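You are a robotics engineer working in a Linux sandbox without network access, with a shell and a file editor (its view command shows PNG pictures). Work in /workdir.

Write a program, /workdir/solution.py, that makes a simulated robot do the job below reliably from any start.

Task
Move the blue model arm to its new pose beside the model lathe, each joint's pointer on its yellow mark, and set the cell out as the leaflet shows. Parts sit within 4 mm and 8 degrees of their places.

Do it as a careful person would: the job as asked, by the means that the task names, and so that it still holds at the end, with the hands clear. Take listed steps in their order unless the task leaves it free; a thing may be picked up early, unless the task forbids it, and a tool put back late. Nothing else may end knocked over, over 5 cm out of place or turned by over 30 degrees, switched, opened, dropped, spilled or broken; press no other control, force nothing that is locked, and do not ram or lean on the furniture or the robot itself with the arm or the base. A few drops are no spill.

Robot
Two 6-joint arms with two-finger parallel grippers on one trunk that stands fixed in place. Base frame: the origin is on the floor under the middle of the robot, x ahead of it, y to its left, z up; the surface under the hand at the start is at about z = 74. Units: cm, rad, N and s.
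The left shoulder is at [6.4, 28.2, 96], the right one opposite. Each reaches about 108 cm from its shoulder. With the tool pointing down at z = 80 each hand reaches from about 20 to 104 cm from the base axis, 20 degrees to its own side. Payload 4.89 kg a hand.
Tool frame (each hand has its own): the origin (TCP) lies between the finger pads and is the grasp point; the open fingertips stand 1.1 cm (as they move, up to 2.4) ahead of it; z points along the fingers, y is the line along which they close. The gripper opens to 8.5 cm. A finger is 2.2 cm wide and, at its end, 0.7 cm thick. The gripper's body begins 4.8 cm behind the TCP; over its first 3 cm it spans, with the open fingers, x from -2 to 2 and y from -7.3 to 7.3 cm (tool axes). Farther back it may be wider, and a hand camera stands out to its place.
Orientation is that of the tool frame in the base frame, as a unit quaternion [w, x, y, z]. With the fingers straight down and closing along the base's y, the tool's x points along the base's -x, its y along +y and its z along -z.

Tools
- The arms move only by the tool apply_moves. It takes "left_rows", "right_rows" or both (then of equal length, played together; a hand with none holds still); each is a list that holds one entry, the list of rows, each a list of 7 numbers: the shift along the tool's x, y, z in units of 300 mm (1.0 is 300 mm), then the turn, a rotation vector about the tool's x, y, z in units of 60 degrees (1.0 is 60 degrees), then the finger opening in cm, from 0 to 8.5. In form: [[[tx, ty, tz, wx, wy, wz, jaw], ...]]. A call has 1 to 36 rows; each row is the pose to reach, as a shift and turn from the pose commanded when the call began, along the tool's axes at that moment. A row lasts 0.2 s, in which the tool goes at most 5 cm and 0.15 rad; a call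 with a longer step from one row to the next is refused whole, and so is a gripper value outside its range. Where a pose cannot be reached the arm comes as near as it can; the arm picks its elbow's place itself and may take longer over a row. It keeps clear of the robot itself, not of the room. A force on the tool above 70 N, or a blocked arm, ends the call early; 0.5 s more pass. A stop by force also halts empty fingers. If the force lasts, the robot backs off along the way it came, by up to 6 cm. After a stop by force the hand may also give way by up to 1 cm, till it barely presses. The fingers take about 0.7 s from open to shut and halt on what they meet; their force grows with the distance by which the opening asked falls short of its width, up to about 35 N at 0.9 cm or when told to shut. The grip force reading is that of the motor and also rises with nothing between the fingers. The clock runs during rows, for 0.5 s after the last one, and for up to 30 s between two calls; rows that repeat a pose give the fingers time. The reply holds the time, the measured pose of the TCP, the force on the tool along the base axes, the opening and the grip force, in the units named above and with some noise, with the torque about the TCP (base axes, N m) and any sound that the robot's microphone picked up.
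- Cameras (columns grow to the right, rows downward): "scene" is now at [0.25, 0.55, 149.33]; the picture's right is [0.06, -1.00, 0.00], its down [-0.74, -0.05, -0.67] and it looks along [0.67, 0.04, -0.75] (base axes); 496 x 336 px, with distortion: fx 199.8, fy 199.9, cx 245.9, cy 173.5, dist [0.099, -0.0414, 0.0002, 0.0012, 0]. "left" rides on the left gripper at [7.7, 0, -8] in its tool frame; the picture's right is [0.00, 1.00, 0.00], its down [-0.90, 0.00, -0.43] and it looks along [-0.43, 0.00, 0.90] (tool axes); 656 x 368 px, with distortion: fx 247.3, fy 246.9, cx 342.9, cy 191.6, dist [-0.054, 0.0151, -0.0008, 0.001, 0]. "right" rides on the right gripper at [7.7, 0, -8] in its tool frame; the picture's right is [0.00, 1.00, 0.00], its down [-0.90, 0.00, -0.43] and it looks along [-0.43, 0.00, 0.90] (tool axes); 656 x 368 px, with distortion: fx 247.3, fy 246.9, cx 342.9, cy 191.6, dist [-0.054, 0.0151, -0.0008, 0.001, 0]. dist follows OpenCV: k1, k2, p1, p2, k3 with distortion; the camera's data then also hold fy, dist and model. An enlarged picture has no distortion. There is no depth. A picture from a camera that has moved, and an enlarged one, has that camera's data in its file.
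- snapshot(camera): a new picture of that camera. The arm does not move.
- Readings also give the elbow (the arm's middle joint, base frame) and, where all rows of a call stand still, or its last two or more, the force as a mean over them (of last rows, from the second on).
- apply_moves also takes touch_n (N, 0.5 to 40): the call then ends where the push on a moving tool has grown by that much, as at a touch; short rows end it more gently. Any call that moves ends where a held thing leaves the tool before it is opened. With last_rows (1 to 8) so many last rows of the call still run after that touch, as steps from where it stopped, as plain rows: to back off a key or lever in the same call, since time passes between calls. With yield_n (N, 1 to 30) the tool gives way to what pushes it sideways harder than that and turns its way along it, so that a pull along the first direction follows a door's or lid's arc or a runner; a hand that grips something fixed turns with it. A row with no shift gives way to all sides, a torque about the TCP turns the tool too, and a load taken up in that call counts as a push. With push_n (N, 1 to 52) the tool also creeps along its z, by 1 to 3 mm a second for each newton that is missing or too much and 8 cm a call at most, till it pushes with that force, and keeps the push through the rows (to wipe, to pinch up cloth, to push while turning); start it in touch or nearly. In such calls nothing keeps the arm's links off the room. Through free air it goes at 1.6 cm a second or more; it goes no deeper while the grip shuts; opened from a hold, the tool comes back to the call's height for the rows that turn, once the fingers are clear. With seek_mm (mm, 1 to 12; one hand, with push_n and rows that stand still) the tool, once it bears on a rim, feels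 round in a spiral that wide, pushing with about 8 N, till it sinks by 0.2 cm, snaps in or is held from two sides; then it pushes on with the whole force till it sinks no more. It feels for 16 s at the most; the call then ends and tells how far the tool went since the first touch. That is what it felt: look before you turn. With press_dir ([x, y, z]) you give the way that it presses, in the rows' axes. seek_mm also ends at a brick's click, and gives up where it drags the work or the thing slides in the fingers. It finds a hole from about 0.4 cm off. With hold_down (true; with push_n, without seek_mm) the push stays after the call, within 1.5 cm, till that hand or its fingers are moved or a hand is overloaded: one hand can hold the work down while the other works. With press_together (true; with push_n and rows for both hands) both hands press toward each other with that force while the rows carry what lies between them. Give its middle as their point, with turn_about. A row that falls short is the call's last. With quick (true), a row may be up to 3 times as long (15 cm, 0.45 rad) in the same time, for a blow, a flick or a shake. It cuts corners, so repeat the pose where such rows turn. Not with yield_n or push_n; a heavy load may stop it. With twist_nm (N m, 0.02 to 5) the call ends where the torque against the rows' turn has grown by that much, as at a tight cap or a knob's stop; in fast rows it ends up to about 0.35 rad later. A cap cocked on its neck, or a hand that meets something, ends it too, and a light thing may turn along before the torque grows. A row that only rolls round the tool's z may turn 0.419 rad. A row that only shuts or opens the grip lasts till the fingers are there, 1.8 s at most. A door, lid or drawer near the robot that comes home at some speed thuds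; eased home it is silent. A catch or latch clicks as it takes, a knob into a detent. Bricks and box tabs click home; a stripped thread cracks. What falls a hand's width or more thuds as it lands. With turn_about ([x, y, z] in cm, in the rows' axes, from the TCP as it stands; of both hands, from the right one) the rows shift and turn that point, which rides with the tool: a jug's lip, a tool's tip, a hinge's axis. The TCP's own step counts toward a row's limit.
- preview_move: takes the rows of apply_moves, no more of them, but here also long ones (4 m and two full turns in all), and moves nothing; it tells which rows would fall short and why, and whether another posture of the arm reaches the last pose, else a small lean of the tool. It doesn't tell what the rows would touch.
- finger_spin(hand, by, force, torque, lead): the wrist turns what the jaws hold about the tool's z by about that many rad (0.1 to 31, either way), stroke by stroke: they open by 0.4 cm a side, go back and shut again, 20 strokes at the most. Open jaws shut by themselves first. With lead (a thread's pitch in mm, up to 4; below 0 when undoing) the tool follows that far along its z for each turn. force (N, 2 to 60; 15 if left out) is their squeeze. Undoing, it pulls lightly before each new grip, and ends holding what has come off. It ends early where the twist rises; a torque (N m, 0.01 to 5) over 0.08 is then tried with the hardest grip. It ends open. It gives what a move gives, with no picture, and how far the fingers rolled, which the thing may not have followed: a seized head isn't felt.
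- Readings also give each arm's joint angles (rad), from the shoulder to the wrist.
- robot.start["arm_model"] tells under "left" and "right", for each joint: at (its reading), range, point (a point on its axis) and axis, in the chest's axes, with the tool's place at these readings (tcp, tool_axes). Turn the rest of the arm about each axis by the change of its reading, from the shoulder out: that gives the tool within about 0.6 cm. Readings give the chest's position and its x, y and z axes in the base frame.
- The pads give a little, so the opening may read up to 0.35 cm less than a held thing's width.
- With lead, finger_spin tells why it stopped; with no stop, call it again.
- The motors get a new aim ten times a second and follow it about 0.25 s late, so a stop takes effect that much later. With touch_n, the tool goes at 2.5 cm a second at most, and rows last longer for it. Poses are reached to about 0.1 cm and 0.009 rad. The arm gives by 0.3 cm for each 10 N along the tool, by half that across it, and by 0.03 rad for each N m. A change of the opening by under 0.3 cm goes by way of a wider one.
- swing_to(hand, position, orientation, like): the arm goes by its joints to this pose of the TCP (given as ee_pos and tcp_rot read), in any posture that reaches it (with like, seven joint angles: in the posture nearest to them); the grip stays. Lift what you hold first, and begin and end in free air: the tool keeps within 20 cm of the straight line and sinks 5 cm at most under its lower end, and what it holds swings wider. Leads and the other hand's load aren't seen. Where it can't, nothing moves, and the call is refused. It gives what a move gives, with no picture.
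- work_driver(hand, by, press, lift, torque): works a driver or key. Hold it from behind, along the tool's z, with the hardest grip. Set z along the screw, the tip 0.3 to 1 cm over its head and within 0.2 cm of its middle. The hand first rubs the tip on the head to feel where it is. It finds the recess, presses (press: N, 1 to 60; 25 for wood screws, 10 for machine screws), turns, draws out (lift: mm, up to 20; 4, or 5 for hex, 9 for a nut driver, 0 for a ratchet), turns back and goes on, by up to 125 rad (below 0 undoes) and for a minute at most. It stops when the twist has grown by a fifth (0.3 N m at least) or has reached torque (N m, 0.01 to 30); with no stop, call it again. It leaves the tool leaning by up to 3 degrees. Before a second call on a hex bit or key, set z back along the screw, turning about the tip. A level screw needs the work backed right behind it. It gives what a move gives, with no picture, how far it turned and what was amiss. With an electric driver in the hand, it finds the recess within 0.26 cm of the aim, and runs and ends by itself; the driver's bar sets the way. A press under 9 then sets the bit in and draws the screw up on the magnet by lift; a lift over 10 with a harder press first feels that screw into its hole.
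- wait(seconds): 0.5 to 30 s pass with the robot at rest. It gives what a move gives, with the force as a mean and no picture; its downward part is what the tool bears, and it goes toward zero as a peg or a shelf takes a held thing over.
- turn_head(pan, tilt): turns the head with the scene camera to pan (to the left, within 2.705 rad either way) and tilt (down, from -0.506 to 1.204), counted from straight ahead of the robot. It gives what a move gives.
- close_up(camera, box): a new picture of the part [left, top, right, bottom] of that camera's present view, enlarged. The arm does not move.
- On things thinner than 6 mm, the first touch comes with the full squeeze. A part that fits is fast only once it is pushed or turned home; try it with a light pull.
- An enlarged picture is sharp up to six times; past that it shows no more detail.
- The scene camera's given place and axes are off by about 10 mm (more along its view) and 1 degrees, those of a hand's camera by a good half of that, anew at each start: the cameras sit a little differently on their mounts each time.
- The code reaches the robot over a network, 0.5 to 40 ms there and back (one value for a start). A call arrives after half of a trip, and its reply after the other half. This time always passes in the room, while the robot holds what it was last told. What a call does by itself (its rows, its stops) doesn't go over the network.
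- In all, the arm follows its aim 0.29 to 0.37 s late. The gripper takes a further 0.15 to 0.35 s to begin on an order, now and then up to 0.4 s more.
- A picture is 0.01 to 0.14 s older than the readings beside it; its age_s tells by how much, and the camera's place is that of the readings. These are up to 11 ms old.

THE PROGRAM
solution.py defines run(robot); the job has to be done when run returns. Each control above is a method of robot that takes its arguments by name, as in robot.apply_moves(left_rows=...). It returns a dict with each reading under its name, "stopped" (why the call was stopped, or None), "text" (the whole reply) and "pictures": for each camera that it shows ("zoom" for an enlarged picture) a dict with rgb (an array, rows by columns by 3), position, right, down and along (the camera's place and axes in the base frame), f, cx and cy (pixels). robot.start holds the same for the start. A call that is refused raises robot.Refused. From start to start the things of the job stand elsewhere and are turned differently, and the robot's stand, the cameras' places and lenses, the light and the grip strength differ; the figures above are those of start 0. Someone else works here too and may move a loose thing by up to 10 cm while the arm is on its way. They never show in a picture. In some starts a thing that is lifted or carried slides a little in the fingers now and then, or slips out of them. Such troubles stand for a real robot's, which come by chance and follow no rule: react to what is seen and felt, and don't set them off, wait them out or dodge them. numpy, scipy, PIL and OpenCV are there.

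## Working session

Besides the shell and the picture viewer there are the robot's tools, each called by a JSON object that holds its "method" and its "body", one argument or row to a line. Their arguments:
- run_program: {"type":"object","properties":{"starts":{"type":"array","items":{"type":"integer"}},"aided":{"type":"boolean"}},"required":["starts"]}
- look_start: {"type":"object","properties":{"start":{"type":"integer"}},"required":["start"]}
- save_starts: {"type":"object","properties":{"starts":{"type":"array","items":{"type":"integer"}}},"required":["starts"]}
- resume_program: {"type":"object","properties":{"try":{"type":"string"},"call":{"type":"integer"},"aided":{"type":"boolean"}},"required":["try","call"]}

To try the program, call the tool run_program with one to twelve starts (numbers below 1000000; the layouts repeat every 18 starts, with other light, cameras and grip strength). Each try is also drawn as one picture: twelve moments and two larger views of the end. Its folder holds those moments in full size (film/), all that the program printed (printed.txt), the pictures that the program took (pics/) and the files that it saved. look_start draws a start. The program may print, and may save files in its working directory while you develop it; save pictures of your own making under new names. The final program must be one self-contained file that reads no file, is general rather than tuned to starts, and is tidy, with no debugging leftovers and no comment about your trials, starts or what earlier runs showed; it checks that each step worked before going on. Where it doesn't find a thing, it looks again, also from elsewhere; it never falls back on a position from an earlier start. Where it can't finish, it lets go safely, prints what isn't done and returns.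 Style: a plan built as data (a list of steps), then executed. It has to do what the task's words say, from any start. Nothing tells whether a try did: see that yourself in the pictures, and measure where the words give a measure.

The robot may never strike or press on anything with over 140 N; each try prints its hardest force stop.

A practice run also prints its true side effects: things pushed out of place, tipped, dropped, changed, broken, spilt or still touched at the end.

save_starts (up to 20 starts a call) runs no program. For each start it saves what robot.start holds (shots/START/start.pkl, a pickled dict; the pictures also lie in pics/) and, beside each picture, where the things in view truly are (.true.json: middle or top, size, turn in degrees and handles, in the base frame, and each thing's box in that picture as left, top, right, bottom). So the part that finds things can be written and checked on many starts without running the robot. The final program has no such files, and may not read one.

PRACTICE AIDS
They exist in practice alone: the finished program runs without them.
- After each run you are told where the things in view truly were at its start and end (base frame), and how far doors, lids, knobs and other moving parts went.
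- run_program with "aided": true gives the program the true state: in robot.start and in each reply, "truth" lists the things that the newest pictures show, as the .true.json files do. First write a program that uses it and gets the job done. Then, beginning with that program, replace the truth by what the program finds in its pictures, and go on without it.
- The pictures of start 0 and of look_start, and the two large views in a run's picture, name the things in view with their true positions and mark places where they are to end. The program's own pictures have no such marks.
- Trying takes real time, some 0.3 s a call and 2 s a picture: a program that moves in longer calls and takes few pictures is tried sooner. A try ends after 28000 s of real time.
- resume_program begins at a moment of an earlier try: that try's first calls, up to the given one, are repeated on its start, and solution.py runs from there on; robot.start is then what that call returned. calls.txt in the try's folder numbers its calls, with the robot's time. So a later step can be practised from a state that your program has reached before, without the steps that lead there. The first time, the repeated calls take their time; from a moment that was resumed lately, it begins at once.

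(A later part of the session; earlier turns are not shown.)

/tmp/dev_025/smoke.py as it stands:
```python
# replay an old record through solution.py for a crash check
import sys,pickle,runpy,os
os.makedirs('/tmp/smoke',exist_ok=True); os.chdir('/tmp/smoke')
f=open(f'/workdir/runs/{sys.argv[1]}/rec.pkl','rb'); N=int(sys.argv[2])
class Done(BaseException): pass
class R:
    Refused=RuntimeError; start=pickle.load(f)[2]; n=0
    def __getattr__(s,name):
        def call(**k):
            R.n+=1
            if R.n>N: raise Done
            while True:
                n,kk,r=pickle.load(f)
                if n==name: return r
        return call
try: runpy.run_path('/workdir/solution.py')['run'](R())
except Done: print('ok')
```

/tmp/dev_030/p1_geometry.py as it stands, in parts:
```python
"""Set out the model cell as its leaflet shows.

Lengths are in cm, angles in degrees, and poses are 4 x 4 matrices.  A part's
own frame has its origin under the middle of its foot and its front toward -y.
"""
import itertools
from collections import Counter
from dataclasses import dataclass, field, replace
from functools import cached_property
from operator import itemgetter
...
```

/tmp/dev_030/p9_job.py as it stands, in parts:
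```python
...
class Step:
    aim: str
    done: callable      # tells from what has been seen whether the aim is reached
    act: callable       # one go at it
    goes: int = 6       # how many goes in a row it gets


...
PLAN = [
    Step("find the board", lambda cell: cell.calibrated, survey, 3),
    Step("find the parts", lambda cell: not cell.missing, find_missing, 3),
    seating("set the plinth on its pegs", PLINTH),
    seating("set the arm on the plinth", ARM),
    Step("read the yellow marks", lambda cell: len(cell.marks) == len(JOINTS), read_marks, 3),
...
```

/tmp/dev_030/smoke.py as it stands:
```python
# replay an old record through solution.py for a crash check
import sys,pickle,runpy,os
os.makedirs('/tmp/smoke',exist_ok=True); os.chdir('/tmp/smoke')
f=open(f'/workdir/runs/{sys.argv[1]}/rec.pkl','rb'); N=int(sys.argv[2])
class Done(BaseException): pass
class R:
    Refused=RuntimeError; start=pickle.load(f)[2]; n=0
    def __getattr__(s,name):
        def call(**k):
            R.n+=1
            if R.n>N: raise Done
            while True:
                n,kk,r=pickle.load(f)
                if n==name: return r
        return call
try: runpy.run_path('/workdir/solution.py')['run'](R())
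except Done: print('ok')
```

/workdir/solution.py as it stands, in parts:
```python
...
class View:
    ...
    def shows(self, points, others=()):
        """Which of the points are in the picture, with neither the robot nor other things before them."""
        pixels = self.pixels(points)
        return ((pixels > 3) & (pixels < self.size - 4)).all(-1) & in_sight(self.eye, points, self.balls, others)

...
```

```bash
cd /workdir && python3 - <<'EOF'
import re
p='dev/p1_geometry.py'; s=open(p).read()
old=s[:s.index('import itertools')]
new='''"""Set out the model cell as its leaflet shows.

Every thing is a model of boxes and rods that is fitted to the colours and edges in the pictures.  PLAN, at the end,
lists the leaflet's steps; run takes the first one that is not seen to be done, till none is left.

Lengths are in cm, angles in degrees, and poses are 4 x 4 matrices.  A part's own frame has its origin under the
middle of its foot and its front toward -y.
"""
'''
s=s.replace(old,new).replace("from collections import Counter\n","from collections import Counter\nfrom collections.abc import Callable\n")
open(p,'w').write(s)
p='dev/p9_job.py'; s=open(p).read()
s=s.replace("done: callable      #","done: Callable      #").replace("act: callable       #","act: Callable       #")
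open(p,'w').write(s)
EOF
head -14 dev/p1_geometry.py; grep -n Callable dev/p*_*.py; awk 'length>120 {print FILENAME": "FNR}' dev/p[0-9]_*.py
./build.sh && python3 -m pyflakes solution.py 2>&1 | head; grep -n -i -E "hook|open\(|pickle|truth|/tmp|trial[^ ,=.)]|start [0-9]|runs" solution.py; python3 dev/smoke.py 024_start101 45; cp solution.py dev/final_v1.py
```

```text
"""Set out the model cell as its leaflet shows.

Every thing is a model of boxes and rods that is fitted to the colours and edges in the pictures.  PLAN, at the end,
lists the leaflet's steps; run takes the first one that is not seen to be done, till none is left.

Lengths are in cm, angles in degrees, and poses are 4 x 4 matrices.  A part's own frame has its origin under the
middle of its foot and its front toward -y.
"""
import itertools
from collections import Counter
from collections.abc import Callable
from dataclasses import dataclass, field, replace
from functools import cached_property
from operator import itemgetter
dev/p1_geometry.py:11:from collections.abc import Callable
dev/p9_job.py:443:    done: Callable      # tells from what has been seen whether the aim is reached
dev/p9_job.py:444:    act: Callable       # one go at it
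2003 solution.py
python3.13: No module named pyflakes
ok
```

{"method": "run_program", "body": {
  "starts": [198,199,200,201,202,203,204,205,206,207,208,209]
}}

```text
start 198: the program ran to its end; ended at 1042 s after 505 calls; force stops 0; side effects: none; picture: runs/032_start198/film.png
truly, at the start (base frame, cm): model plinth middle [51.5, -25.1, 75.6], turned 116.0 degrees; model station middle [55.7, -38.9, 77.9], turned -74.0 degrees; model drilling machine middle [65.9, -25.5, 82.2], turned 112.0 degrees; model magazine middle [81.8, 33.2, 77.5], turned 146.0 degrees; model fence middle [59.6, 35.9, 79.0], turned -88.0 degrees; model fence middle [66.1, 45.2, 79.0], turned -111.0 degrees; blue model arm middle [58.7, 17.3, 76.3], turned -83.0 degrees; model upper arm middle [58.3, 20.6, 86.9], turned to -30.0 degrees (shut -60.0, open 75.0); model forearm middle [58.6, 18.5, 87.9], turned to 60.0 degrees (shut -75.0, open 60.0); model wrist middle [59.3, 12.8, 84.0], turned to 15.0 degrees (shut -90.0, open 90.0); model turret middle [58.7, 17.3, 80.3], turned to 0.0 degrees (shut -165.0, open 165.0); model leaflet middle [95.9, 5.0, 98.3], turned -90.0 degrees
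truly, at the end (base frame, cm): model plinth middle [55.5, -2.5, 76.8], turned -90.0 degrees; model station middle [61.5, -10.0, 79.1], turned -90.0 degrees; model drilling machine middle [72.8, -11.5, 83.4], turned -90.0 degrees; model magazine middle [53.5, 7.0, 78.7], turned 90.0 degrees; model fence middle [56.0, -15.5, 80.2], turned -90.0 degrees; model fence middle [56.0, 24.3, 80.2], turned -90.0 degrees; blue model arm middle [55.5, -2.4, 78.5], turned -90.0 degrees
truly, parts that move: model upper arm turns from -60 (shut) to 75 (open) degrees: -30 at the start, -30.1 to 32.7 on the way, 30.3 at the end; model forearm turns from -75 (shut) to 60 (open) degrees: 60 at the start, 14.3 to 60 on the way, 15.9 at the end; model wrist turns from -90 (shut) to 90 (open) degrees: 15 at the start, -45.6 to 15.1 on the way, -44.8 at the end; model turret turns from -165 (shut) to 165 (open) degrees: 0 at the start, -0.6 to 134.4 on the way, 134.4 at the end
The cell is set out.

start 199: the program ran to its end; ended at 976 s after 472 calls; force stops 0; side effects: none; picture: runs/032_start199/film.png
truly, at the start (base frame, cm): model plinth middle [70.6, -31.9, 75.6], turned 64.0 degrees; model station middle [65.9, -41.1, 77.9], turned 14.0 degrees; model drilling machine middle [76.9, -43.0, 82.2], turned 65.0 degrees; model magazine middle [52.0, 26.7, 77.5], turned -142.0 degrees; model fence middle [75.0, 24.8, 79.0], turned -119.0 degrees; model fence middle [62.8, 28.9, 79.0], turned -117.0 degrees; blue model arm middle [58.5, 6.0, 76.3], turned -49.0 degrees; model forearm middle [57.7, 6.9, 87.9], turned to 60.0 degrees (shut -75.0, open 60.0); model upper arm middle [56.3, 8.5, 86.9], turned to -30.0 degrees (shut -60.0, open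 75.0); model wrist middle [61.5, 2.6, 84.0], turned to 15.0 degrees (shut -90.0, open 90.0); model turret middle [58.5, 6.0, 80.3], turned to 0.0 degrees (shut -165.0, open 165.0)
truly, at the end (base frame, cm): model plinth middle [55.5, -12.5, 76.8], turned -90.0 degrees; model station middle [61.5, -20.0, 79.1], turned -90.0 degrees; model drilling machine middle [72.8, -21.5, 83.4], turned -90.0 degrees; model magazine middle [53.5, -3.0, 78.7], turned -90.0 degrees; model fence middle [56.0, -25.5, 80.2], turned -90.0 degrees; model fence middle [56.0, 14.3, 80.2], turned -90.0 degrees; blue model arm middle [55.5, -12.5, 78.5], turned -91.0 degrees
truly, parts that move: model forearm turns from -75 (shut) to 60 (open) degrees: 60 at the start, 14.8 to 60 on the way, 15.6 at the end; model upper arm turns from -60 (shut) to 75 (open) degrees: -30 at the start, -30.3 to 30.6 on the way, 30.5 at the end; model wrist turns from -90 (shut) to 90 (open) degrees: 15 at the start, -46.5 to 15.1 on the way, -44.8 at the end; model turret turns from -165 (shut) to 165 (open) degrees: 0 at the start, -0.1 to 135 on the way, 135 at the end
The cell is set out.

start 200: the program ran to its end; ended at 1129 s after 536 calls; force stops 0; side effects: none; picture: runs/032_start200/film.png
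truly, at the start (base frame, cm): model plinth middle [73.5, -37.4, 75.6], turned 132.0 degrees; model station middle [61.2, -47.4, 77.9], turned 22.0 degrees; model drilling machine middle [89.1, -46.3, 82.2], turned 41.0 degrees; model magazine middle [90.0, 21.2, 77.5], turned -66.0 degrees; model fence middle [80.7, 17.5, 79.0], turned -109.0 degrees; model fence middle [70.4, 31.0, 79.0], turned -106.0 degrees; blue model arm middle [71.0, -5.8, 76.3], turned 117.0 degrees; model wrist middle [68.9, -1.7, 84.0], turned to 15.0 degrees (shut -90.0, open 90.0); model forearm middle [71.5, -6.8, 87.9], turned to 60.0 degrees (shut -75.0, open 60.0); model upper arm middle [72.5, -8.7, 86.9], turned to -30.0 degrees (shut -60.0, open 75.0); model turret middle [71.0, -5.8, 80.3], turned to 0.0 degrees (shut -165.0, open 165.0)
truly, at the end (base frame, cm): model plinth middle [65.5, -17.4, 76.8], turned -90.0 degrees; model station middle [71.5, -25.0, 79.1], turned -90.0 degrees; model drilling machine middle [82.8, -26.5, 83.4], turned -89.0 degrees; model magazine middle [63.5, -7.9, 78.7], turned -90.0 degrees; model fence middle [66.0, -30.5, 80.2], turned -90.0 degrees; model fence middle [66.0, 9.4, 80.2], turned -90.0 degrees; blue model arm middle [65.5, -17.4, 78.5], turned -90.0 degrees
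truly, parts that move: model wrist turns from -90 (shut) to 90 (open) degrees: 15 at the start, -46.5 to 15.1 on the way, -44.8 at the end; model forearm turns from -75 (shut) to 60 (open) degrees: 60 at the start, 14.7 to 60 on the way, 15.8 at the end; model upper arm turns from -60 (shut) to 75 (open) degrees: -30 at the start, -30.1 to 30.9 on the way, 30.4 at the end; model turret turns from -165 (shut) to 165 (open) degrees: 0 at the start, -0.7 to 134.8 on the way, 134.8 at the end
set the plinth on its pegs: stopped in row 8 (right hand): the held thing left the tool; the commanded pose is now the measured one
The cell is set out.

start 201: the program ran to its end; ended at 1025 s after 500 calls; force stops 0; side effects: none; picture: runs/032_start201/film.png
truly, at the start (base frame, cm): model plinth middle [56.3, -18.6, 75.6], turned -24.0 degrees; model station middle [62.0, -29.7, 77.9], turned -102.0 degrees; model drilling machine middle [73.0, -24.2, 82.2], turned 16.0 degrees; model magazine middle [50.9, 44.2, 77.5], turned 36.0 degrees; model fence middle [55.4, 37.5, 79.0], turned -95.0 degrees; model fence middle [73.4, 48.7, 79.0], turned -58.0 degrees; blue model arm middle [78.1, 37.7, 75.1], turned -146.0 degrees; model wrist middle [74.4, 35.2, 82.9], turned to 15.3 degrees (shut -90.0, open 90.0); model forearm middle [79.3, 38.5, 86.7], turned to 60.0 degrees (shut -75.0, open 60.0); model upper arm middle [81.0, 39.6, 85.6], turned to -32.0 degrees (shut -60.0, open 75.0); model turret middle [78.1, 37.7, 79.1], turned to -0.0 degrees (shut -165.0, open 165.0)
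truly, at the end (base frame, cm): model plinth middle [55.5, 2.5, 76.8], turned -90.0 degrees; model station middle [61.5, -5.0, 79.1], turned -90.0 degrees; model drilling machine middle [72.8, -6.5, 83.4], turned -90.0 degrees; model magazine middle [53.5, 12.0, 78.7], turned 90.0 degrees; model fence middle [56.0, -10.5, 80.2], turned -89.0 degrees; model fence middle [55.9, 29.3, 80.2], turned -90.0 degrees; blue model arm middle [55.5, 2.5, 78.5], turned -89.0 degrees
truly, parts that move: model wrist turns from -90 (shut) to 90 (open) degrees: 15.3 at the start, -47.4 to 15.3 on the way, -44.8 at the end; model forearm turns from -75 (shut) to 60 (open) degrees: 60 at the start, 14.7 to 60 on the way, 15.5 at the end; model upper arm turns from -60 (shut) to 75 (open) degrees: -32 at the start, -32.1 to 31.8 on the way, 30.4 at the end; model turret turns from -165 (shut) to 165 (open) degrees: -0 at the start, -0.7 to 134.2 on the way, 134.2 at the end
The cell is set out.

start 202: the program ran to its end; ended at 1019 s after 491 calls; force stops 0; side effects: none; picture: runs/032_start202/film.png
truly, at the start (base frame, cm): model plinth middle [53.0, -28.0, 75.6], turned 136.0 degrees; model station middle [50.2, -40.7, 77.9], turned -1.0 degrees; model drilling machine middle [73.7, -33.0, 82.2], turned -156.0 degrees; model magazine middle [56.5, 41.6, 77.5], turned -6.0 degrees; model fence middle [76.2, 29.0, 79.0], turned -103.0 degrees; model fence middle [57.6, 29.4, 79.0], turned -96.0 degrees; blue model arm middle [55.8, 9.6, 76.3], turned 157.0 degrees; model forearm middle [56.9, 9.1, 87.9], turned to 60.0 degrees (shut -75.0, open 60.0); model upper arm middle [58.8, 8.3, 86.9], turned to -30.0 degrees (shut -60.0, open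 75.0); model wrist middle [51.6, 11.4, 84.0], turned to 15.0 degrees (shut -90.0, open 90.0); model turret middle [55.8, 9.6, 80.3], turned to 0.0 degrees (shut -165.0, open 165.0)
truly, at the end (base frame, cm): model plinth middle [55.5, -7.5, 76.8], turned -90.0 degrees; model station middle [61.5, -15.0, 79.1], turned -90.0 degrees; model drilling machine middle [72.8, -16.5, 83.4], turned -90.0 degrees; model magazine middle [53.5, 2.0, 78.7], turned -90.0 degrees; model fence middle [56.0, 19.3, 80.2], turned -90.0 degrees; model fence middle [56.0, -20.5, 80.2], turned -90.0 degrees; blue model arm middle [55.5, -7.5, 78.5], turned -90.0 degrees
truly, parts that move: model forearm turns from -75 (shut) to 60 (open) degrees: 60 at the start, 15 to 60 on the way, 15.5 at the end; model upper arm turns from -60 (shut) to 75 (open) degrees: -30 at the start, -30.1 to 30.7 on the way, 30.6 at the end; model wrist turns from -90 (shut) to 90 (open) degrees: 15 at the start, -46.7 to 15.1 on the way, -44.8 at the end; model turret turns from -165 (shut) to 165 (open) degrees: 0 at the start, -0.2 to 135 on the way, 135 at the end
The cell is set out.

start 203: the program ran to its end; ended at 1027 s after 517 calls; force stops 0; side effects: none; picture: runs/032_start203/film.png
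truly, at the start (base frame, cm): model plinth middle [67.7, -41.0, 75.6], turned -41.0 degrees; model station middle [79.1, -53.3, 77.9], turned 4.0 degrees; model drilling machine middle [80.4, -42.6, 82.2], turned 25.0 degrees; model magazine middle [66.6, 23.5, 77.5], turned 168.0 degrees; model fence middle [80.0, 19.5, 79.0], turned -87.0 degrees; model fence middle [83.1, 26.5, 79.0], turned -78.0 degrees; blue model arm middle [74.4, 5.4, 76.3], turned 52.0 degrees; model forearm middle [73.7, 4.5, 87.9], turned to 60.0 degrees (shut -75.0, open 60.0); model upper arm middle [72.4, 2.8, 86.9], turned to -30.0 degrees (shut -60.0, open 75.0); model wrist middle [77.2, 9.0, 84.0], turned to 15.0 degrees (shut -90.0, open 90.0); model turret middle [74.4, 5.4, 80.3], turned to 0.0 degrees (shut -165.0, open 165.0)
truly, at the end (base frame, cm): model plinth middle [65.5, -17.5, 76.8], turned -90.0 degrees; model station middle [71.5, -25.0, 79.1], turned -90.0 degrees; model drilling machine middle [82.8, -26.5, 83.4], turned -90.0 degrees; model magazine middle [63.5, -8.0, 78.7], turned 90.0 degrees; model fence middle [66.0, -30.5, 80.2], turned -90.0 degrees; model fence middle [66.0, 9.3, 80.2], turned -90.0 degrees; blue model arm middle [65.5, -17.4, 78.5], turned -90.0 degrees
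truly, parts that move: model forearm turns from -75 (shut) to 60 (open) degrees: 60 at the start, 15.4 to 60 on the way, 15.7 at the end; model upper arm turns from -60 (shut) to 75 (open) degrees: -30 at the start, -30.2 to 30.7 on the way, 30.4 at the end; model wrist turns from -90 (shut) to 90 (open) degrees: 15 at the start, -46.8 to 15.1 on the way, -44.8 at the end; model turret turns from -165 (shut) to 165 (open) degrees: 0 at the start, -0.3 to 134.9 on the way, 134.9 at the end
The cell is set out.

start 204: the program ran to its end; ended at 1066 s after 528 calls; force stops 0; side effects: none; picture: runs/032_start204/film.png
truly, at the start (base frame, cm): model plinth middle [45.5, -46.1, 75.6], turned -91.0 degrees; model station middle [75.5, -41.7, 77.9], turned 66.0 degrees; model drilling machine middle [72.0, -33.0, 82.2], turned 91.0 degrees; model magazine middle [50.0, 30.3, 77.5], turned -140.0 degrees; model fence middle [57.2, 24.0, 79.0], turned -87.0 degrees; model fence middle [67.2, 32.5, 79.0], turned -94.0 degrees; blue model arm middle [41.5, 5.5, 75.7], turned 80.0 degrees; model forearm middle [38.6, 4.2, 86.9], turned to 60.0 degrees (shut -75.0, open 60.0); model wrist middle [40.5, 9.9, 83.5], turned to 15.0 degrees (shut -90.0, open 90.0); model upper arm middle [38.4, 2.1, 85.8], turned to -31.3 degrees (shut -60.0, open 75.0); model turret middle [40.6, 5.5, 79.6], turned to -0.2 degrees (shut -165.0, open 165.0); model leaflet middle [90.8, -3.8, 98.3], turned -89.0 degrees
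truly, at the end (base frame, cm): model plinth middle [50.5, -12.5, 76.8], turned -90.0 degrees; model station middle [56.5, -19.9, 79.1], turned -90.0 degrees; model drilling machine middle [67.8, -21.5, 83.4], turned -90.0 degrees; model magazine middle [48.5, -3.0, 78.7], turned -91.0 degrees; model fence middle [51.0, -25.5, 80.2], turned -90.0 degrees; model fence middle [51.0, 14.3, 80.2], turned -90.0 degrees; blue model arm middle [50.6, -12.5, 78.5], turned -90.0 degrees
truly, parts that move: model forearm turns from -75 (shut) to 60 (open) degrees: 60 at the start, 15.2 to 60 on the way, 15.5 at the end; model wrist turns from -90 (shut) to 90 (open) degrees: 15 at the start, -45.3 to 15.1 on the way, -44.8 at the end; model upper arm turns from -60 (shut) to 75 (open) degrees: -31.3 at the start, -31.3 to 30.8 on the way, 30.5 at the end; model turret turns from -165 (shut) to 165 (open) degrees: -0.2 at the start, -0.3 to 135.4 on the way, 135.2 at the end
set the plinth on its pegs: the plinth stands 6.6 cm and 3 degrees from where it was seen
The cell is set out.

start 205: the program ran to its end; ended at 1119 s after 546 calls; force stops 0; side effects: none; picture: runs/032_start205/film.png
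truly, at the start (base frame, cm): model plinth middle [74.6, -37.1, 75.6], turned 171.0 degrees; model station middle [66.6, -49.0, 77.9], turned -123.0 degrees; model drilling machine middle [88.0, -39.2, 82.2], turned 91.0 degrees; model magazine middle [84.1, 24.9, 77.5], turned -29.0 degrees; model fence middle [66.6, 20.7, 79.0], turned -97.0 degrees; model fence middle [83.0, 33.6, 79.0], turned -63.0 degrees; blue model arm middle [61.5, 30.5, 75.1], turned 89.0 degrees; model forearm middle [61.5, 29.1, 86.7], turned to 60.0 degrees (shut -75.0, open 60.0); model upper arm middle [61.5, 27.0, 85.6], turned to -32.0 degrees (shut -60.0, open 75.0); model wrist middle [61.6, 34.9, 82.9], turned to 15.3 degrees (shut -90.0, open 90.0); model turret middle [61.5, 30.5, 79.1], turned to -0.0 degrees (shut -165.0, open 165.0)
truly, at the end (base frame, cm): model plinth middle [60.5, -12.5, 76.8], turned -90.0 degrees; model station middle [66.5, -20.0, 79.1], turned -90.0 degrees; model drilling machine middle [77.8, -21.5, 83.4], turned -90.0 degrees; model magazine middle [58.5, -3.0, 78.7], turned -90.0 degrees; model fence middle [61.0, -25.5, 80.2], turned -90.0 degrees; model fence middle [61.0, 14.3, 80.2], turned -90.0 degrees; blue model arm middle [60.5, -12.5, 78.5], turned -90.0 degrees
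truly, parts that move: model forearm turns from -75 (shut) to 60 (open) degrees: 60 at the start, 14.6 to 60 on the way, 15.4 at the end; model upper arm turns from -60 (shut) to 75 (open) degrees: -32 at the start, -32 to 30.9 on the way, 30.6 at the end; model wrist turns from -90 (shut) to 90 (open) degrees: 15.3 at the start, -47.8 to 15.3 on the way, -44.8 at the end; model turret turns from -165 (shut) to 165 (open) degrees: -0 at the start, -0.3 to 135.1 on the way, 135 at the end
The cell is set out.

start 206: the program ran to its end; ended at 1069 s after 512 calls; force stops 0; side effects: none; picture: runs/032_start206/film.png
truly, at the start (base frame, cm): model plinth middle [52.5, -31.2, 75.6], turned -178.0 degrees; model station middle [61.6, -24.8, 77.9], turned -49.0 degrees; model drilling machine middle [73.3, -25.2, 82.2], turned 8.0 degrees; model magazine middle [81.7, 31.5, 77.5], turned 150.0 degrees; model fence middle [57.6, 32.1, 79.0], turned -112.0 degrees; model fence middle [68.0, 45.6, 79.0], turned -96.0 degrees; blue model arm middle [65.9, 5.0, 76.3], turned -165.0 degrees; model forearm middle [67.0, 5.3, 87.9], turned to 60.0 degrees (shut -75.0, open 60.0); model wrist middle [61.4, 3.8, 84.0], turned to 15.0 degrees (shut -90.0, open 90.0); model upper arm middle [69.0, 5.9, 86.9], turned to -30.0 degrees (shut -60.0, open 75.0); model turret middle [65.9, 5.0, 80.3], turned to 0.0 degrees (shut -165.0, open 165.0)
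truly, at the end (base frame, cm): model plinth middle [55.5, -2.5, 76.8], turned -90.0 degrees; model station middle [61.5, -10.0, 79.1], turned -90.0 degrees; model drilling machine middle [72.8, -11.5, 83.4], turned -90.0 degrees; model magazine middle [53.5, 7.0, 78.7], turned 90.0 degrees; model fence middle [56.0, -15.5, 80.2], turned -90.0 degrees; model fence middle [56.0, 24.3, 80.2], turned -90.0 degrees; blue model arm middle [55.5, -2.5, 78.5], turned -90.0 degrees
truly, parts that move: model forearm turns from -75 (shut) to 60 (open) degrees: 60 at the start, 14.7 to 60 on the way, 15.4 at the end; model wrist turns from -90 (shut) to 90 (open) degrees: 15 at the start, -46.6 to 15.6 on the way, -44.8 at the end; model upper arm turns from -60 (shut) to 75 (open) degrees: -30 at the start, -30.4 to 30.7 on the way, 30.5 at the end; model turret turns from -165 (shut) to 165 (open) degrees: 0 at the start, -0.2 to 134.7 on the way, 134.7 at the end
The cell is set out.

start 207: the program ran to its end; ended at 1132 s after 526 calls; force stops 0; side effects: none; picture: runs/032_start207/film.png
truly, at the start (base frame, cm): model plinth middle [63.2, -40.3, 75.6], turned 147.0 degrees; model station middle [64.3, -24.3, 77.9], turned -148.0 degrees; model drilling machine middle [78.2, -25.6, 82.2], turned 101.0 degrees; model magazine middle [53.8, 32.9, 77.5], turned -97.0 degrees; model fence middle [64.5, 35.3, 79.0], turned -77.0 degrees; model fence middle [64.7, 46.0, 79.0], turned -119.0 degrees; blue model arm middle [60.2, -2.1, 76.3], turned -129.0 degrees; model upper arm middle [62.2, 0.4, 86.9], turned to -30.0 degrees (shut -60.0, open 75.0); model forearm middle [60.9, -1.2, 87.9], turned to 60.0 degrees (shut -75.0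, open 60.0); model wrist middle [57.3, -5.7, 84.0], turned to 15.0 degrees (shut -90.0, open 90.0); model turret middle [60.2, -2.1, 80.3], turned to 0.0 degrees (shut -165.0, open 165.0); model leaflet middle [95.9, 5.0, 98.3], turned -90.0 degrees
truly, at the end (base frame, cm): model plinth middle [55.5, -2.5, 76.8], turned -90.0 degrees; model station middle [61.5, -10.0, 79.1], turned -90.0 degrees; model drilling machine middle [72.8, -11.5, 83.4], turned -90.0 degrees; model magazine middle [53.5, 7.0, 78.7], turned -90.0 degrees; model fence middle [56.0, -15.5, 80.2], turned -90.0 degrees; model fence middle [56.0, 24.3, 80.2], turned -90.0 degrees; blue model arm middle [55.5, -2.5, 78.5], turned -89.0 degrees
truly, parts that move: model upper arm turns from -60 (shut) to 75 (open) degrees: -30 at the start, -31.4 to 30.7 on the way, 30.5 at the end; model forearm turns from -75 (shut) to 60 (open) degrees: 60 at the start, 15.1 to 60 on the way, 15.5 at the end; model wrist turns from -90 (shut) to 90 (open) degrees: 15 at the start, -45.8 to 15.1 on the way, -44.8 at the end; model turret turns from -165 (shut) to 165 (open) degrees: 0 at the start, -0.3 to 133.9 on the way, 133.9 at the end
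set the plinth on its pegs: the scene camera does not show the magazine where it stood
The cell is set out.

start 208: the program ran to its end; ended at 1091 s after 508 calls; force stops 0; side effects: none; picture: runs/032_start208/film.png
truly, at the start (base frame, cm): model plinth middle [64.5, -28.8, 75.6], turned -29.0 degrees; model station middle [70.6, -18.6, 77.9], turned 104.0 degrees; model drilling machine middle [86.9, -27.8, 82.2], turned -69.0 degrees; model magazine middle [52.1, 43.9, 77.5], turned -156.0 degrees; model fence middle [77.9, 40.9, 79.0], turned -102.0 degrees; model fence middle [66.0, 39.5, 79.0], turned -117.0 degrees; blue model arm middle [66.4, 18.1, 76.3], turned 87.0 degrees; model forearm middle [66.3, 16.9, 87.9], turned to 60.0 degrees (shut -75.0, open 60.0); model wrist middle [66.6, 22.6, 84.0], turned to 15.0 degrees (shut -90.0, open 90.0); model upper arm middle [66.2, 14.8, 86.9], turned to -30.0 degrees (shut -60.0, open 75.0); model turret middle [66.4, 18.1, 80.3], turned to 0.0 degrees (shut -165.0, open 165.0)
truly, at the end (base frame, cm): model plinth middle [60.5, 2.5, 76.8], turned -90.0 degrees; model station middle [66.5, -5.0, 79.1], turned -90.0 degrees; model drilling machine middle [77.8, -6.5, 83.4], turned -90.0 degrees; model magazine middle [58.5, 12.0, 78.7], turned -90.0 degrees; model fence middle [61.0, 29.3, 80.2], turned -90.0 degrees; model fence middle [61.0, -10.5, 80.2], turned 90.0 degrees; blue model arm middle [60.5, 2.4, 78.5], turned -91.0 degrees
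truly, parts that move: model forearm turns from -75 (shut) to 60 (open) degrees: 60 at the start, 15.2 to 60 on the way, 15.5 at the end; model wrist turns from -90 (shut) to 90 (open) degrees: 15 at the start, -47.1 to 15.1 on the way, -44.8 at the end; model upper arm turns from -60 (shut) to 75 (open) degrees: -30 at the start, -30.2 to 31 on the way, 30.7 at the end; model turret turns from -165 (shut) to 165 (open) degrees: 0 at the start, -0.5 to 135.8 on the way, 135.3 at the end
find the board: the left camera does not show the board's printed outlines where they belong
The cell is set out.

start 209: the program ran to its end; ended at 1102 s after 537 calls; force stops 0; side effects: none; picture: runs/032_start209/film.png
truly, at the start (base frame, cm): model plinth middle [53.6, -32.1, 75.6], turned 73.0 degrees; model station middle [56.4, -22.1, 77.9], turned -84.0 degrees; model drilling machine middle [81.5, -22.5, 82.2], turned -116.0 degrees; model magazine middle [69.5, 52.0, 77.5], turned 43.0 degrees; model fence middle [61.8, 38.3, 79.0], turned -86.0 degrees; model fence middle [56.2, 47.6, 79.0], turned -97.0 degrees; blue model arm middle [61.0, 5.9, 76.3], turned -88.0 degrees; model upper arm middle [60.9, 9.2, 86.9], turned to -30.0 degrees (shut -60.0, open 75.0); model forearm middle [61.0, 7.1, 87.9], turned to 60.0 degrees (shut -75.0, open 60.0); model leaflet middle [90.7, 10.2, 98.3], turned -90.0 degrees; model wrist middle [61.2, 1.4, 84.0], turned to 15.0 degrees (shut -90.0, open 90.0); model turret middle [61.0, 5.9, 80.3], turned to 0.0 degrees (shut -165.0, open 165.0)
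truly, at the end (base frame, cm): model plinth middle [50.5, 2.5, 76.8], turned -90.0 degrees; model station middle [56.5, -5.0, 79.1], turned -90.0 degrees; model drilling machine middle [67.8, -6.5, 83.4], turned -90.0 degrees; model magazine middle [48.5, 12.0, 78.7], turned 90.0 degrees; model fence middle [51.0, -10.5, 80.2], turned -90.0 degrees; model fence middle [51.0, 29.3, 80.2], turned -90.0 degrees; blue model arm middle [50.5, 2.5, 78.5], turned -89.0 degrees
truly, parts that move: model upper arm turns from -60 (shut) to 75 (open) degrees: -30 at the start, -30 to 31 on the way, 30.5 at the end; model forearm turns from -75 (shut) to 60 (open) degrees: 60 at the start, 15.2 to 60 on the way, 15.4 at the end; model wrist turns from -90 (shut) to 90 (open) degrees: 15 at the start, -45.9 to 15.1 on the way, -44.8 at the end; model turret turns from -165 (shut) to 165 (open) degrees: 0 at the start, -0.3 to 134.2 on the way, 134.2 at the end
The cell is set out.
```

View /workdir/runs/032_start200/film.png

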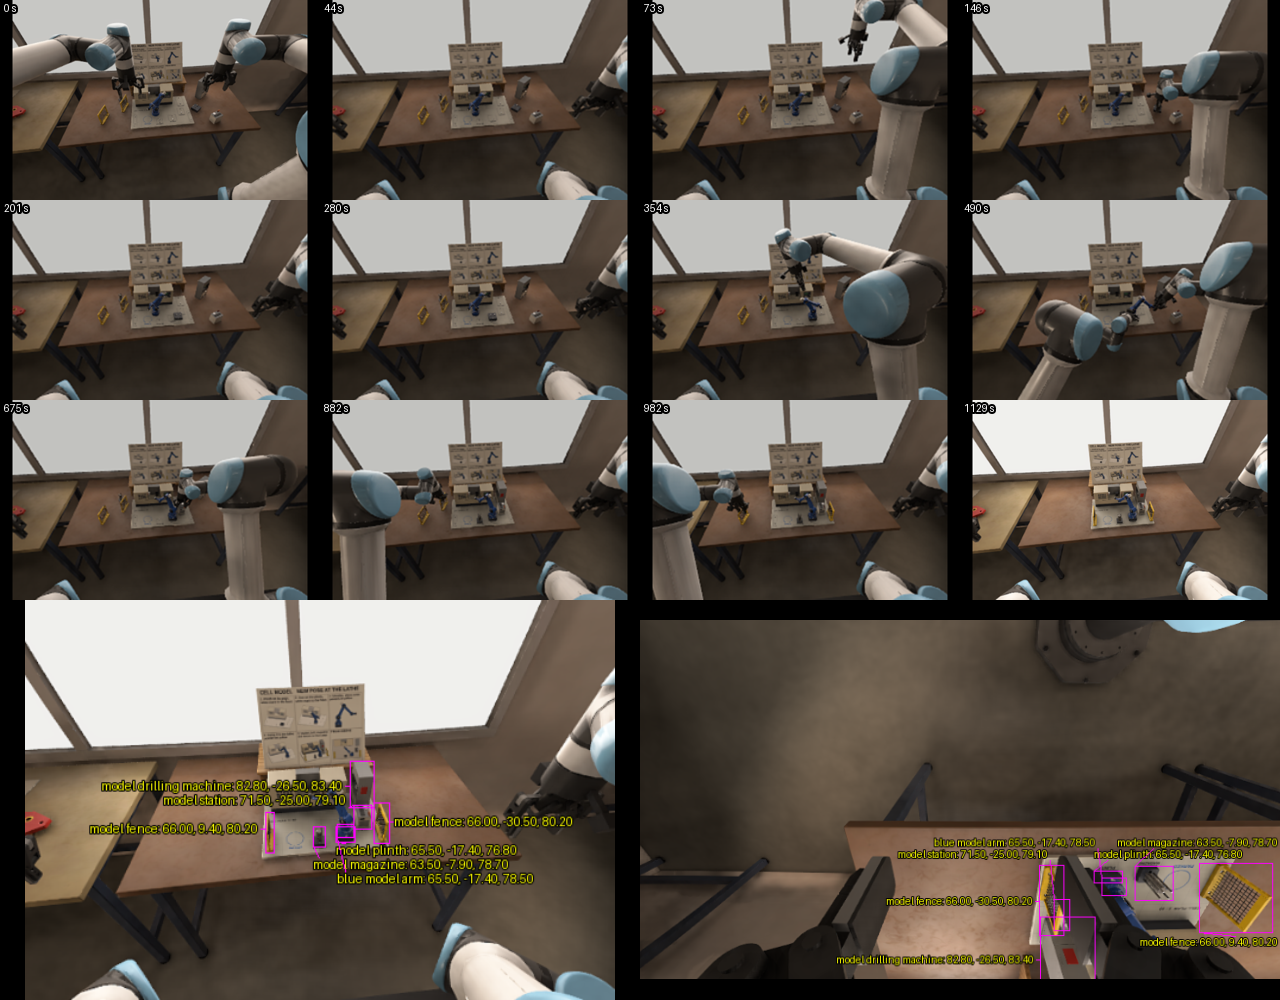

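```bash
cd /workdir; ls runs/032_start208 runs/032_start208/film; ls runs/032_start208/pics | head -50; ls runs/032_start208/pics | wc -l; head -c 2500 runs/032_start208/calls.txt
```

```text
runs/032_start208:
calls.txt
film
film.png
pics
printed.txt
solution.py

runs/032_start208/film:
00_0s.png
01_44s.png
02_69s.png
03_117s.png
04_200s.png
05_252s.png
06_353s.png
07_448s.png
08_617s.png
09_847s.png
10_941s.png
11_1091s.png
000_left.json
000_left.png
000_right.json
000_right.png
000_scene.json
000_scene.png
001_zoom.json
001_zoom.png
005_zoom.json
005_zoom.png
008_zoom.json
008_zoom.png
010_zoom.json
010_zoom.png
013_zoom.json
013_zoom.png
016_zoom.json
016_zoom.png
019_zoom.json
019_zoom.png
021_zoom.json
021_zoom.png
026_zoom.json
026_zoom.png
029_zoom.json
029_zoom.png
031_zoom.json
031_zoom.png
034_zoom.json
034_zoom.png
037_zoom.json
037_zoom.png
040_zoom.json
040_zoom.png
042_zoom.json
042_zoom.png
045_zoom.json
045_zoom.png
046_zoom.json
046_zoom.png
047_zoom.json
047_zoom.png
048_zoom.json
048_zoom.png
051_zoom.json
051_zoom.png
054_zoom.json
054_zoom.png
056_zoom.json
056_zoom.png
434
1 0.1 s close_up
2 6.2 s apply_moves
3 9.4 s apply_moves
4 9.4 s close_up
5 14.5 s apply_moves
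6 14.5 s close_up
7 18.0 s apply_moves
8 18.0 s close_up
9 23.3 s apply_moves
10 23.3 s close_up
11 28.4 s apply_moves
12 28.4 s close_up
13 33.5 s apply_moves
14 33.5 s close_up
15 38.2 s apply_moves
16 38.2 s close_up
17 44.0 s apply_moves
18 50.4 s apply_moves
19 50.5 s close_up
20 55.6 s apply_moves
21 55.6 s close_up
22 59.0 s apply_moves
23 59.0 s close_up
24 64.3 s apply_moves
25 64.3 s close_up
26 69.4 s apply_moves
27 69.4 s close_up
28 74.5 s apply_moves
29 74.5 s close_up
30 78.8 s apply_moves
31 78.8 s close_up
32 85.9 s apply_moves
33 85.9 s close_up
34 85.9 s close_up
35 86.0 s close_up
36 87.3 s close_up
37 93.2 s apply_moves
38 93.2 s close_up
39 98.2 s apply_moves
40 98.2 s close_up
41 101.7 s apply_moves
42 101.7 s close_up
43 107.2 s apply_moves
44 107.2 s close_up
45 112.3 s apply_moves
46 112.3 s close_up
47 117.4 s apply_moves
48 117.4 s close_up
49 122.1 s apply_moves
50 122.1 s close_up
51 128.1 s apply_moves
52 134.2 s apply_moves
53 134.2 s close_up
54 139.3 s apply_moves
55 139.3 s close_up
56 142.8 s apply_moves
57 142.8 s close_up
58 148.1 s apply_moves
59 148.1 s close_up
60 153.2 s apply_moves
61 153.2 s close_up
62 158.2 s apply_moves
63 158.3 s close_up
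64 162.9 s apply_moves
65 162.9 s close_up
66 170.2 s apply_moves
67 170.2 s close_up
68 170.2 s close_up
69 170.3 s close_up
70 200.3 s close_up
71 204.7 s apply_moves
72 208.6 s apply_moves
73 211.6 s apply_moves
74 211.6 s close_up
75 213.6 s apply_moves
76 216.2 s apply_moves
77 216.2 s close_up
78 219.1 s apply_moves
79 219.1 s close_up
80 219.5 s close_up
81 221.9 s apply_moves
82 221.9 s close_up
83 222.0 s close_up
84 222.2 s close_up
85 226.3 s apply_moves
86 226.3 s close_up
87 229.1 s apply_moves
88 229.1 s close_up
89 231.8 s apply_moves
90 231.8 s close_up
91 234.5 s apply_moves
92 234.5 s close_up
93 237.1 s apply_moves
94 237.1 s close_up
95 239.4 s apply_moves
96 239.4 s close_up
97 241.6 s apply_moves
98 241.6 s close_up
99 241.8 s close_up
100 241.9 s close_up
101 243.8 s apply_moves
102 246.7 s apply_moves
103 249.4 s apply_moves
104 252.0 s apply_moves
105 254.9 s apply_moves
106 254.9 s close_up
107 258.8 s apply_moves
108 258.8 s close_up
109 261.2 s apply_moves
110 266.8 s apply_moves
111 266.8 s close_up
112 271.9 s apply_moves
113 271.9 s close_up
114 275.2 s apply_moves
115 275.2 s close_up
116 282.4 s apply_moves
117 289.0 s apply_moves
118 293.7 s apply_
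```

```bash
cd /workdir && cat dev/load.py; cat runs/032_start208/pics/005_zoom.json; cat runs/032_start208/pics/000_left.json; ls runs/032_start208/pics | grep png | head -40 | tr '\n' ' '
```

```text
import glob,sys,os,pickle,json,time
for _f in sorted(glob.glob('/workdir/dev/p[0-9]_*.py')): exec(compile(open(_f).read(),_f,'exec'),globals())
np.set_printoptions(suppress=True,linewidth=220,precision=3)
def mont(ims,cols,sc=1.0,out='/tmp/m.png'):
    h=max(i.shape[0] for i in ims)+2; w=max(i.shape[1] for i in ims)+2; o=[]
    for im in ims:
        c=np.zeros((h,w,3),np.uint8); c[:im.shape[0],:im.shape[1]]=im
        o.append(cv2.resize(c,None,fx=sc,fy=sc,interpolation=cv2.INTER_AREA if sc<1 else cv2.INTER_CUBIC) if sc!=1 else c)
    while len(o)%cols: o.append(o[0]*0)
    cv2.imwrite(out,np.vstack([np.hstack(o[i:i+cols]) for i in range(0,len(o),cols)]))
def records(run):
    out=[]
    with open(glob.glob(f'/workdir/runs/{run}/rec.pkl')[0],'rb') as f:
        while True:
            try: out.append(pickle.load(f))
            except EOFError: return out
def zooms(run): return [(i,k['camera'],r) for i,(n,k,r) in enumerate(records(run)) if n=='close_up']
def upright(p):
    im=p['rgb'][...,::-1].copy(); return im[::-1,::-1].copy() if p['down'][2]>0.05 else im
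def text(im,s,y=14): cv2.putText(im,str(s),(3,y),0,0.5,(0,255,0),1); return im
class Fake:
    Refused=RuntimeError
    def __init__(s,start): s.start=start
def rebuild(run):
    """cell and views (with .n = call number, .truth) from a record"""
    rec=records(run); cell=Cell(Fake(rec[0][2])); cams={c.name:c for c in [cell.scene,*cell.cameras.values()]}; views=[]
    for i,(n,k,r) in enumerate(rec):
        cell.link.readings.update(r)
        if n=='close_up':
            v=View(cams[k['camera']],r['pictures']['zoom'],[np.concatenate(b) for b in zip(*[h.balls() for h in cell.hands])])
            v.n=i; v.truth=r.get('truth'); v.rgb=r['pictures']['zoom']['rgb']; v.tools={h.side:h.pose for h in cell.hands}; views.append(v)
    return cell,views
def draw(v,things,others=(),ink=False,S=1.0,col=(0,255,0)):
    im=cv2.resize(v.rgb[...,::-1],None,fx=S,fy=S,interpolation=cv2.INTER_CUBIC)
    for t in things:
        m,l=visible_marks(t,v,[o for o in others if o is not t],ink)
        if len(m):
            for u in (v.pixels(carry(t.links[l],m)[:,0])+.5)*S-.5: im[int(round(u[1])),int(round(u[0]))]=col
    if v.given[2,1]>0.05: im=im[::-1,::-1].copy()
    return text(im,f'{getattr(v,"n","")} {v.camera.name}')
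NAMES={'model plinth':PLINTH,'model station':STATION,'model drilling machine':DRILL,'model magazine':MAGAZINE,'model fence':FENCE,'blue model arm':ARM}
def truths(lists):
    seen={}; joints={}
    for L in lists:
        for t in L or []:
            if t['name'] in NAMES: seen[(t['name'],round(t['centre'][0]/3),round(t['centre'][1]/3)) if t['name']=='model fence' else t['name']]=t
            elif 'now' in t: joints[t['name']]=t['now']
    out=[]
    for t in seen.values():
        m=NAMES[t['name']]; T=shift(*t['centre'][:2],t['foot_top_z'][0])@turn('z',t['yaw'])
        if t['tilt']>3: T=shift(*t['centre'])@turn('y',-t['tilt'])@turn('z',t['yaw'])@shift(z=-t['size'][2]/2)
        out.append(Thing(m,T,np.array([joints.get('model '+k,d) for k,d in zip(('turret','upper arm','forearm','wrist'),(0,-30,60,15))]) if m is ARM else (0,0,0,0)))
    return out
def calibrated(run):
    cell,views=rebuild(run); f=f'/tmp/cal_{run}.pkl'; cams=[cell.scene,*cell.cameras.values()]
    if not os.path.exists(f):
        cell.set_board(spot_board(views[0])); b,c=fit(cell.ground[0],views[:1],cell.fixed,[5,5,0,0,0,5],[3,1.5,.8]); cell.set_board(b.pose)
        b,c=fit(b,views[:18],cell.fixed,[5,5,0,0,0,3],[4,2.5,1.5,.8,.5],cams); cell.set_board(b.pose)
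        b,c=fit(b,views[:18],cell.fixed,[5,5,0,0,0,3],[.5,.3,.2,.15],cams,True)
        pickle.dump((b.pose,[c.mount for c in cams]),open(f,'wb'))
    b,ms=pickle.load(open(f,'rb')); cell.set_board(b)
    for c,m in zip(cams,ms): c.mount=m
    return cell,views
RUNS=[os.path.basename(p) for p in sorted(glob.glob('/workdir/runs/01[23]_*'))]
def whiten(cell,views):
    pts=carry(cell.board,grid(spread(-21,21,1),spread(-14,2,1),[0]))
    for c in [cell.scene,*cell.cameras.values()]:
        c.white=np.median(np.vstack([sample(v.tone,v.pixels(pts)[None])[0][v.shows(pts,cell.fixed)] for v in views if v.camera is c]),0)
def spots(cell,xs,ys):
    g=grid(xs,ys,[-1.2]); g[(np.abs(g[:,0])<22)&(np.abs(g[:,1])<15),2]=0
    g=carry(cell.board,g); ok=np.ones(len(g),bool)
    for t in cell.fixed: ok&=~t.body.hides(g[0]+[0,0,1e4],g+[0,0,.5],1.0)
    return g[ok]
def err(t,T):
    best=None
    for u in T:
        if u.model is t.model:
            for k in range(t.model.same):
                s=step_of(inverse(u.pose@turn('z',360*k/t.model.same))@t.pose); s[:2]=(t.pose-u.pose)[:2,3]
                if best is None or norm(s[:3])+abs(s[5])/100<norm(best[:3])+abs(best[5])/100: best=np.r_[s,(np.array(t.angles)-u.angles)]
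    return best if t.model is ARM or best is None else best[:6]
class _Cam:
    def __init__(s,name,mount): s.hand=None; s.name=name; s.mount=mount; s.white=np.zeros(3)
def oldviews(run,names):
    cams={'left':_Cam('left',nudge([-.445,-.135,-1.462,.056,.585,.279])),'right':_Cam('right',nudge([-.112,.227,-1.17,.086,.351,-.42]))}; out=[]
    for p in pickle.load(open(glob.glob(f'/workdir/runs/{run}*/pics.pkl')[0],'rb')):
        if p['name'] in names:
            v=View(cams[p['hand']],p,(np.array([[0,0,-999.]]),np.array([1.]))); v.rgb=p['rgb']; v.n=p['name']; out.append(v)
    return out
def layout(k):
    st=pickle.load(open(f'/workdir/shots/{k}/start.pkl','rb')); cell=Cell(Fake(st))
    L=[json.load(open(f))['things'] for f in glob.glob(f'/workdir/shots/{k}/pics/*.true.json')]; T=truths(L)
    p=st['pictures']['scene']; v=View(cell.scene,p,None); cell.set_board(spot_board(v)); v.balls=[np.concatenate(b) for b in zip(*[h.balls() for h in cell.hands])]; b=cell.board; cell.rough=b
    cell.set_board(shift(59+5*round((b[0,3]+2*(k==15)-59)/5),5*round(b[1,3]/5),75.2)@turn('z',-90))
    for t in T:
        n=[n for n in PARTS if PARTS[n] is t.model and n not in cell.parts][0]; cell.parts[n]=replace(t,angles=np.array(FOLDED,float))
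    for h in cell.hands: put(cell,h,shift(34,SIDES[h.side]*47,110)@tool_down(0))
    return cell
def put(cell,h,pose):
    q=Rotation.from_matrix(pose[:3,:3]).as_quat(); cell.link.readings[h.side+'_tcp_rot']=[q[3],*q[:3]]; cell.link.readings[h.side+'_ee_pos']=pose[:3,3].tolist(); h.aim=pose
_ALLG=[g for m in (PLINTH,ARM,STATION,DRILL,MAGAZINE,FENCE) for g in m.grasps]+BASE_GRASPS+FOREARM_GRASPS+HAND_GRASPS
def restore(run,n):
    """cell as it was at checkpoint n (nearest at or before), readings of call n, and all views"""
    ck=pickle.load(open(glob.glob(f'/workdir/runs/{run}/ck.pkl')[0],'rb')); d=ck[max(k for k in ck if k<=n)]; rec=records(run)
    st=dict(rec[0][2]); st['pictures']={n:dict(f=1,cx=1,cy=1,rgb=np.zeros((2,2,3)),position=[0,0,0],right=[1,0,0],down=[0,1,0],along=[0,0,1]) for n in('scene','left','right')}
    c=Cell(Fake(st)); cams={m.name:m for m in (c.scene,*c.cameras.values())}
    for m,v in zip(cams.values(),d.pop('cams')): vars(m).update(v)
    for h,v in zip(c.hands,d.pop('hands')): vars(h).update(v); h.grasp=None if v['grasp'] is None else _ALLG[v['grasp']]
    c.parts={n:Thing(PARTS[n],*v) for n,v in d.pop('parts').items()}; vars(c).update(d); c.set_board(c.board)
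    views={}
    for i,(nm,k,r) in enumerate(rec):
        c.link.readings.update(r)
        if i==n: keep=dict(c.link.readings)
        if nm=='close_up':
            v=View(cams[k['camera']],r['pictures']['zoom'],[np.concatenate(b) for b in zip(*[h.balls() for h in c.hands])])
            v.n=i; v.truth=r.get('truth'); v.rgb=r['pictures']['zoom']['rgb']; v.tools={h.side:h.pose for h in c.hands}; views[i]=v
    c.link.readings=keep
    if n not in ck:
        for h in c.hands: h.aim=h.pose
    return c,views
def rectify(v,T,o,u,w,ur,wr,S=60):
    """plane through o (frame T) spanned by u (right), w (up); ticks each cm"""
    us=np.arange(ur[0],ur[1],1/S); ws=np.arange(wr[1],wr[0],-1/S)
    P=np.array(o,float)+us[None,:,None]*np.array(u)+ws[:,None,None]*np.array(w)
    im=sample(v.rgb[...,::-1].copy(),v.pixels(carry(T,P.reshape(-1,3))).reshape(len(ws),len(us),2))
    im=(255*(im/255.)**0.6).astype(np.uint8)
    for a in np.arange(np.ceil(ur[0]),ur[1],1):
        for b in np.arange(np.ceil(wr[0]),wr[1],1): cv2.circle(im,(int((a-ur[0])*S),int((wr[1]-b)*S)),2 if a==0 or b==0 else 1,(0,0,255) if a==0 or b==0 else (0,255,0),-1)
    return im
{"position": [40.69, 13.75, 107.62], "right": [0.0103, 0.9999, 0.0034], "down": [0.6692, -0.0094, 0.743], "along": [0.743, -0.0054, -0.6693], "f": 444.5, "cx": 331.5, "cy": 291.8, "age_s": 0.04}{"position": [54.32, 31.52, 116.36], "right": [-0.0001, 1.0, -0.0021], "down": [0.9026, 0.001, 0.4305], "along": [0.4305, -0.0019, -0.9026], "f": 247.3, "cx": 342.9, "cy": 191.6, "fy": 246.9, "dist": [-0.054, 0.0151, -0.0008, 0.001, 0], "model": "radial", "age_s": 0.026}000_left.png 000_right.png 000_scene.png 001_zoom.png 005_zoom.png 008_zoom.png 010_zoom.png 013_zoom.png 016_zoom.png 019_zoom.png 021_zoom.png 026_zoom.png 029_zoom.png 031_zoom.png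 034_zoom.png 037_zoom.png 040_zoom.png 042_zoom.png 045_zoom.png 046_zoom.png 047_zoom.png 048_zoom.png 051_zoom.png 054_zoom.png 056_zoom.png 059_zoom.png 061_zoom.png 064_zoom.png 066_zoom.png 070_zoom.png 073_zoom.png 075_zoom.png 078_zoom.png 080_zoom.png 083_zoom.png 085_zoom.png 088_zoom.png 089_zoom.png 090_zoom.png 091_zoom.png 
```

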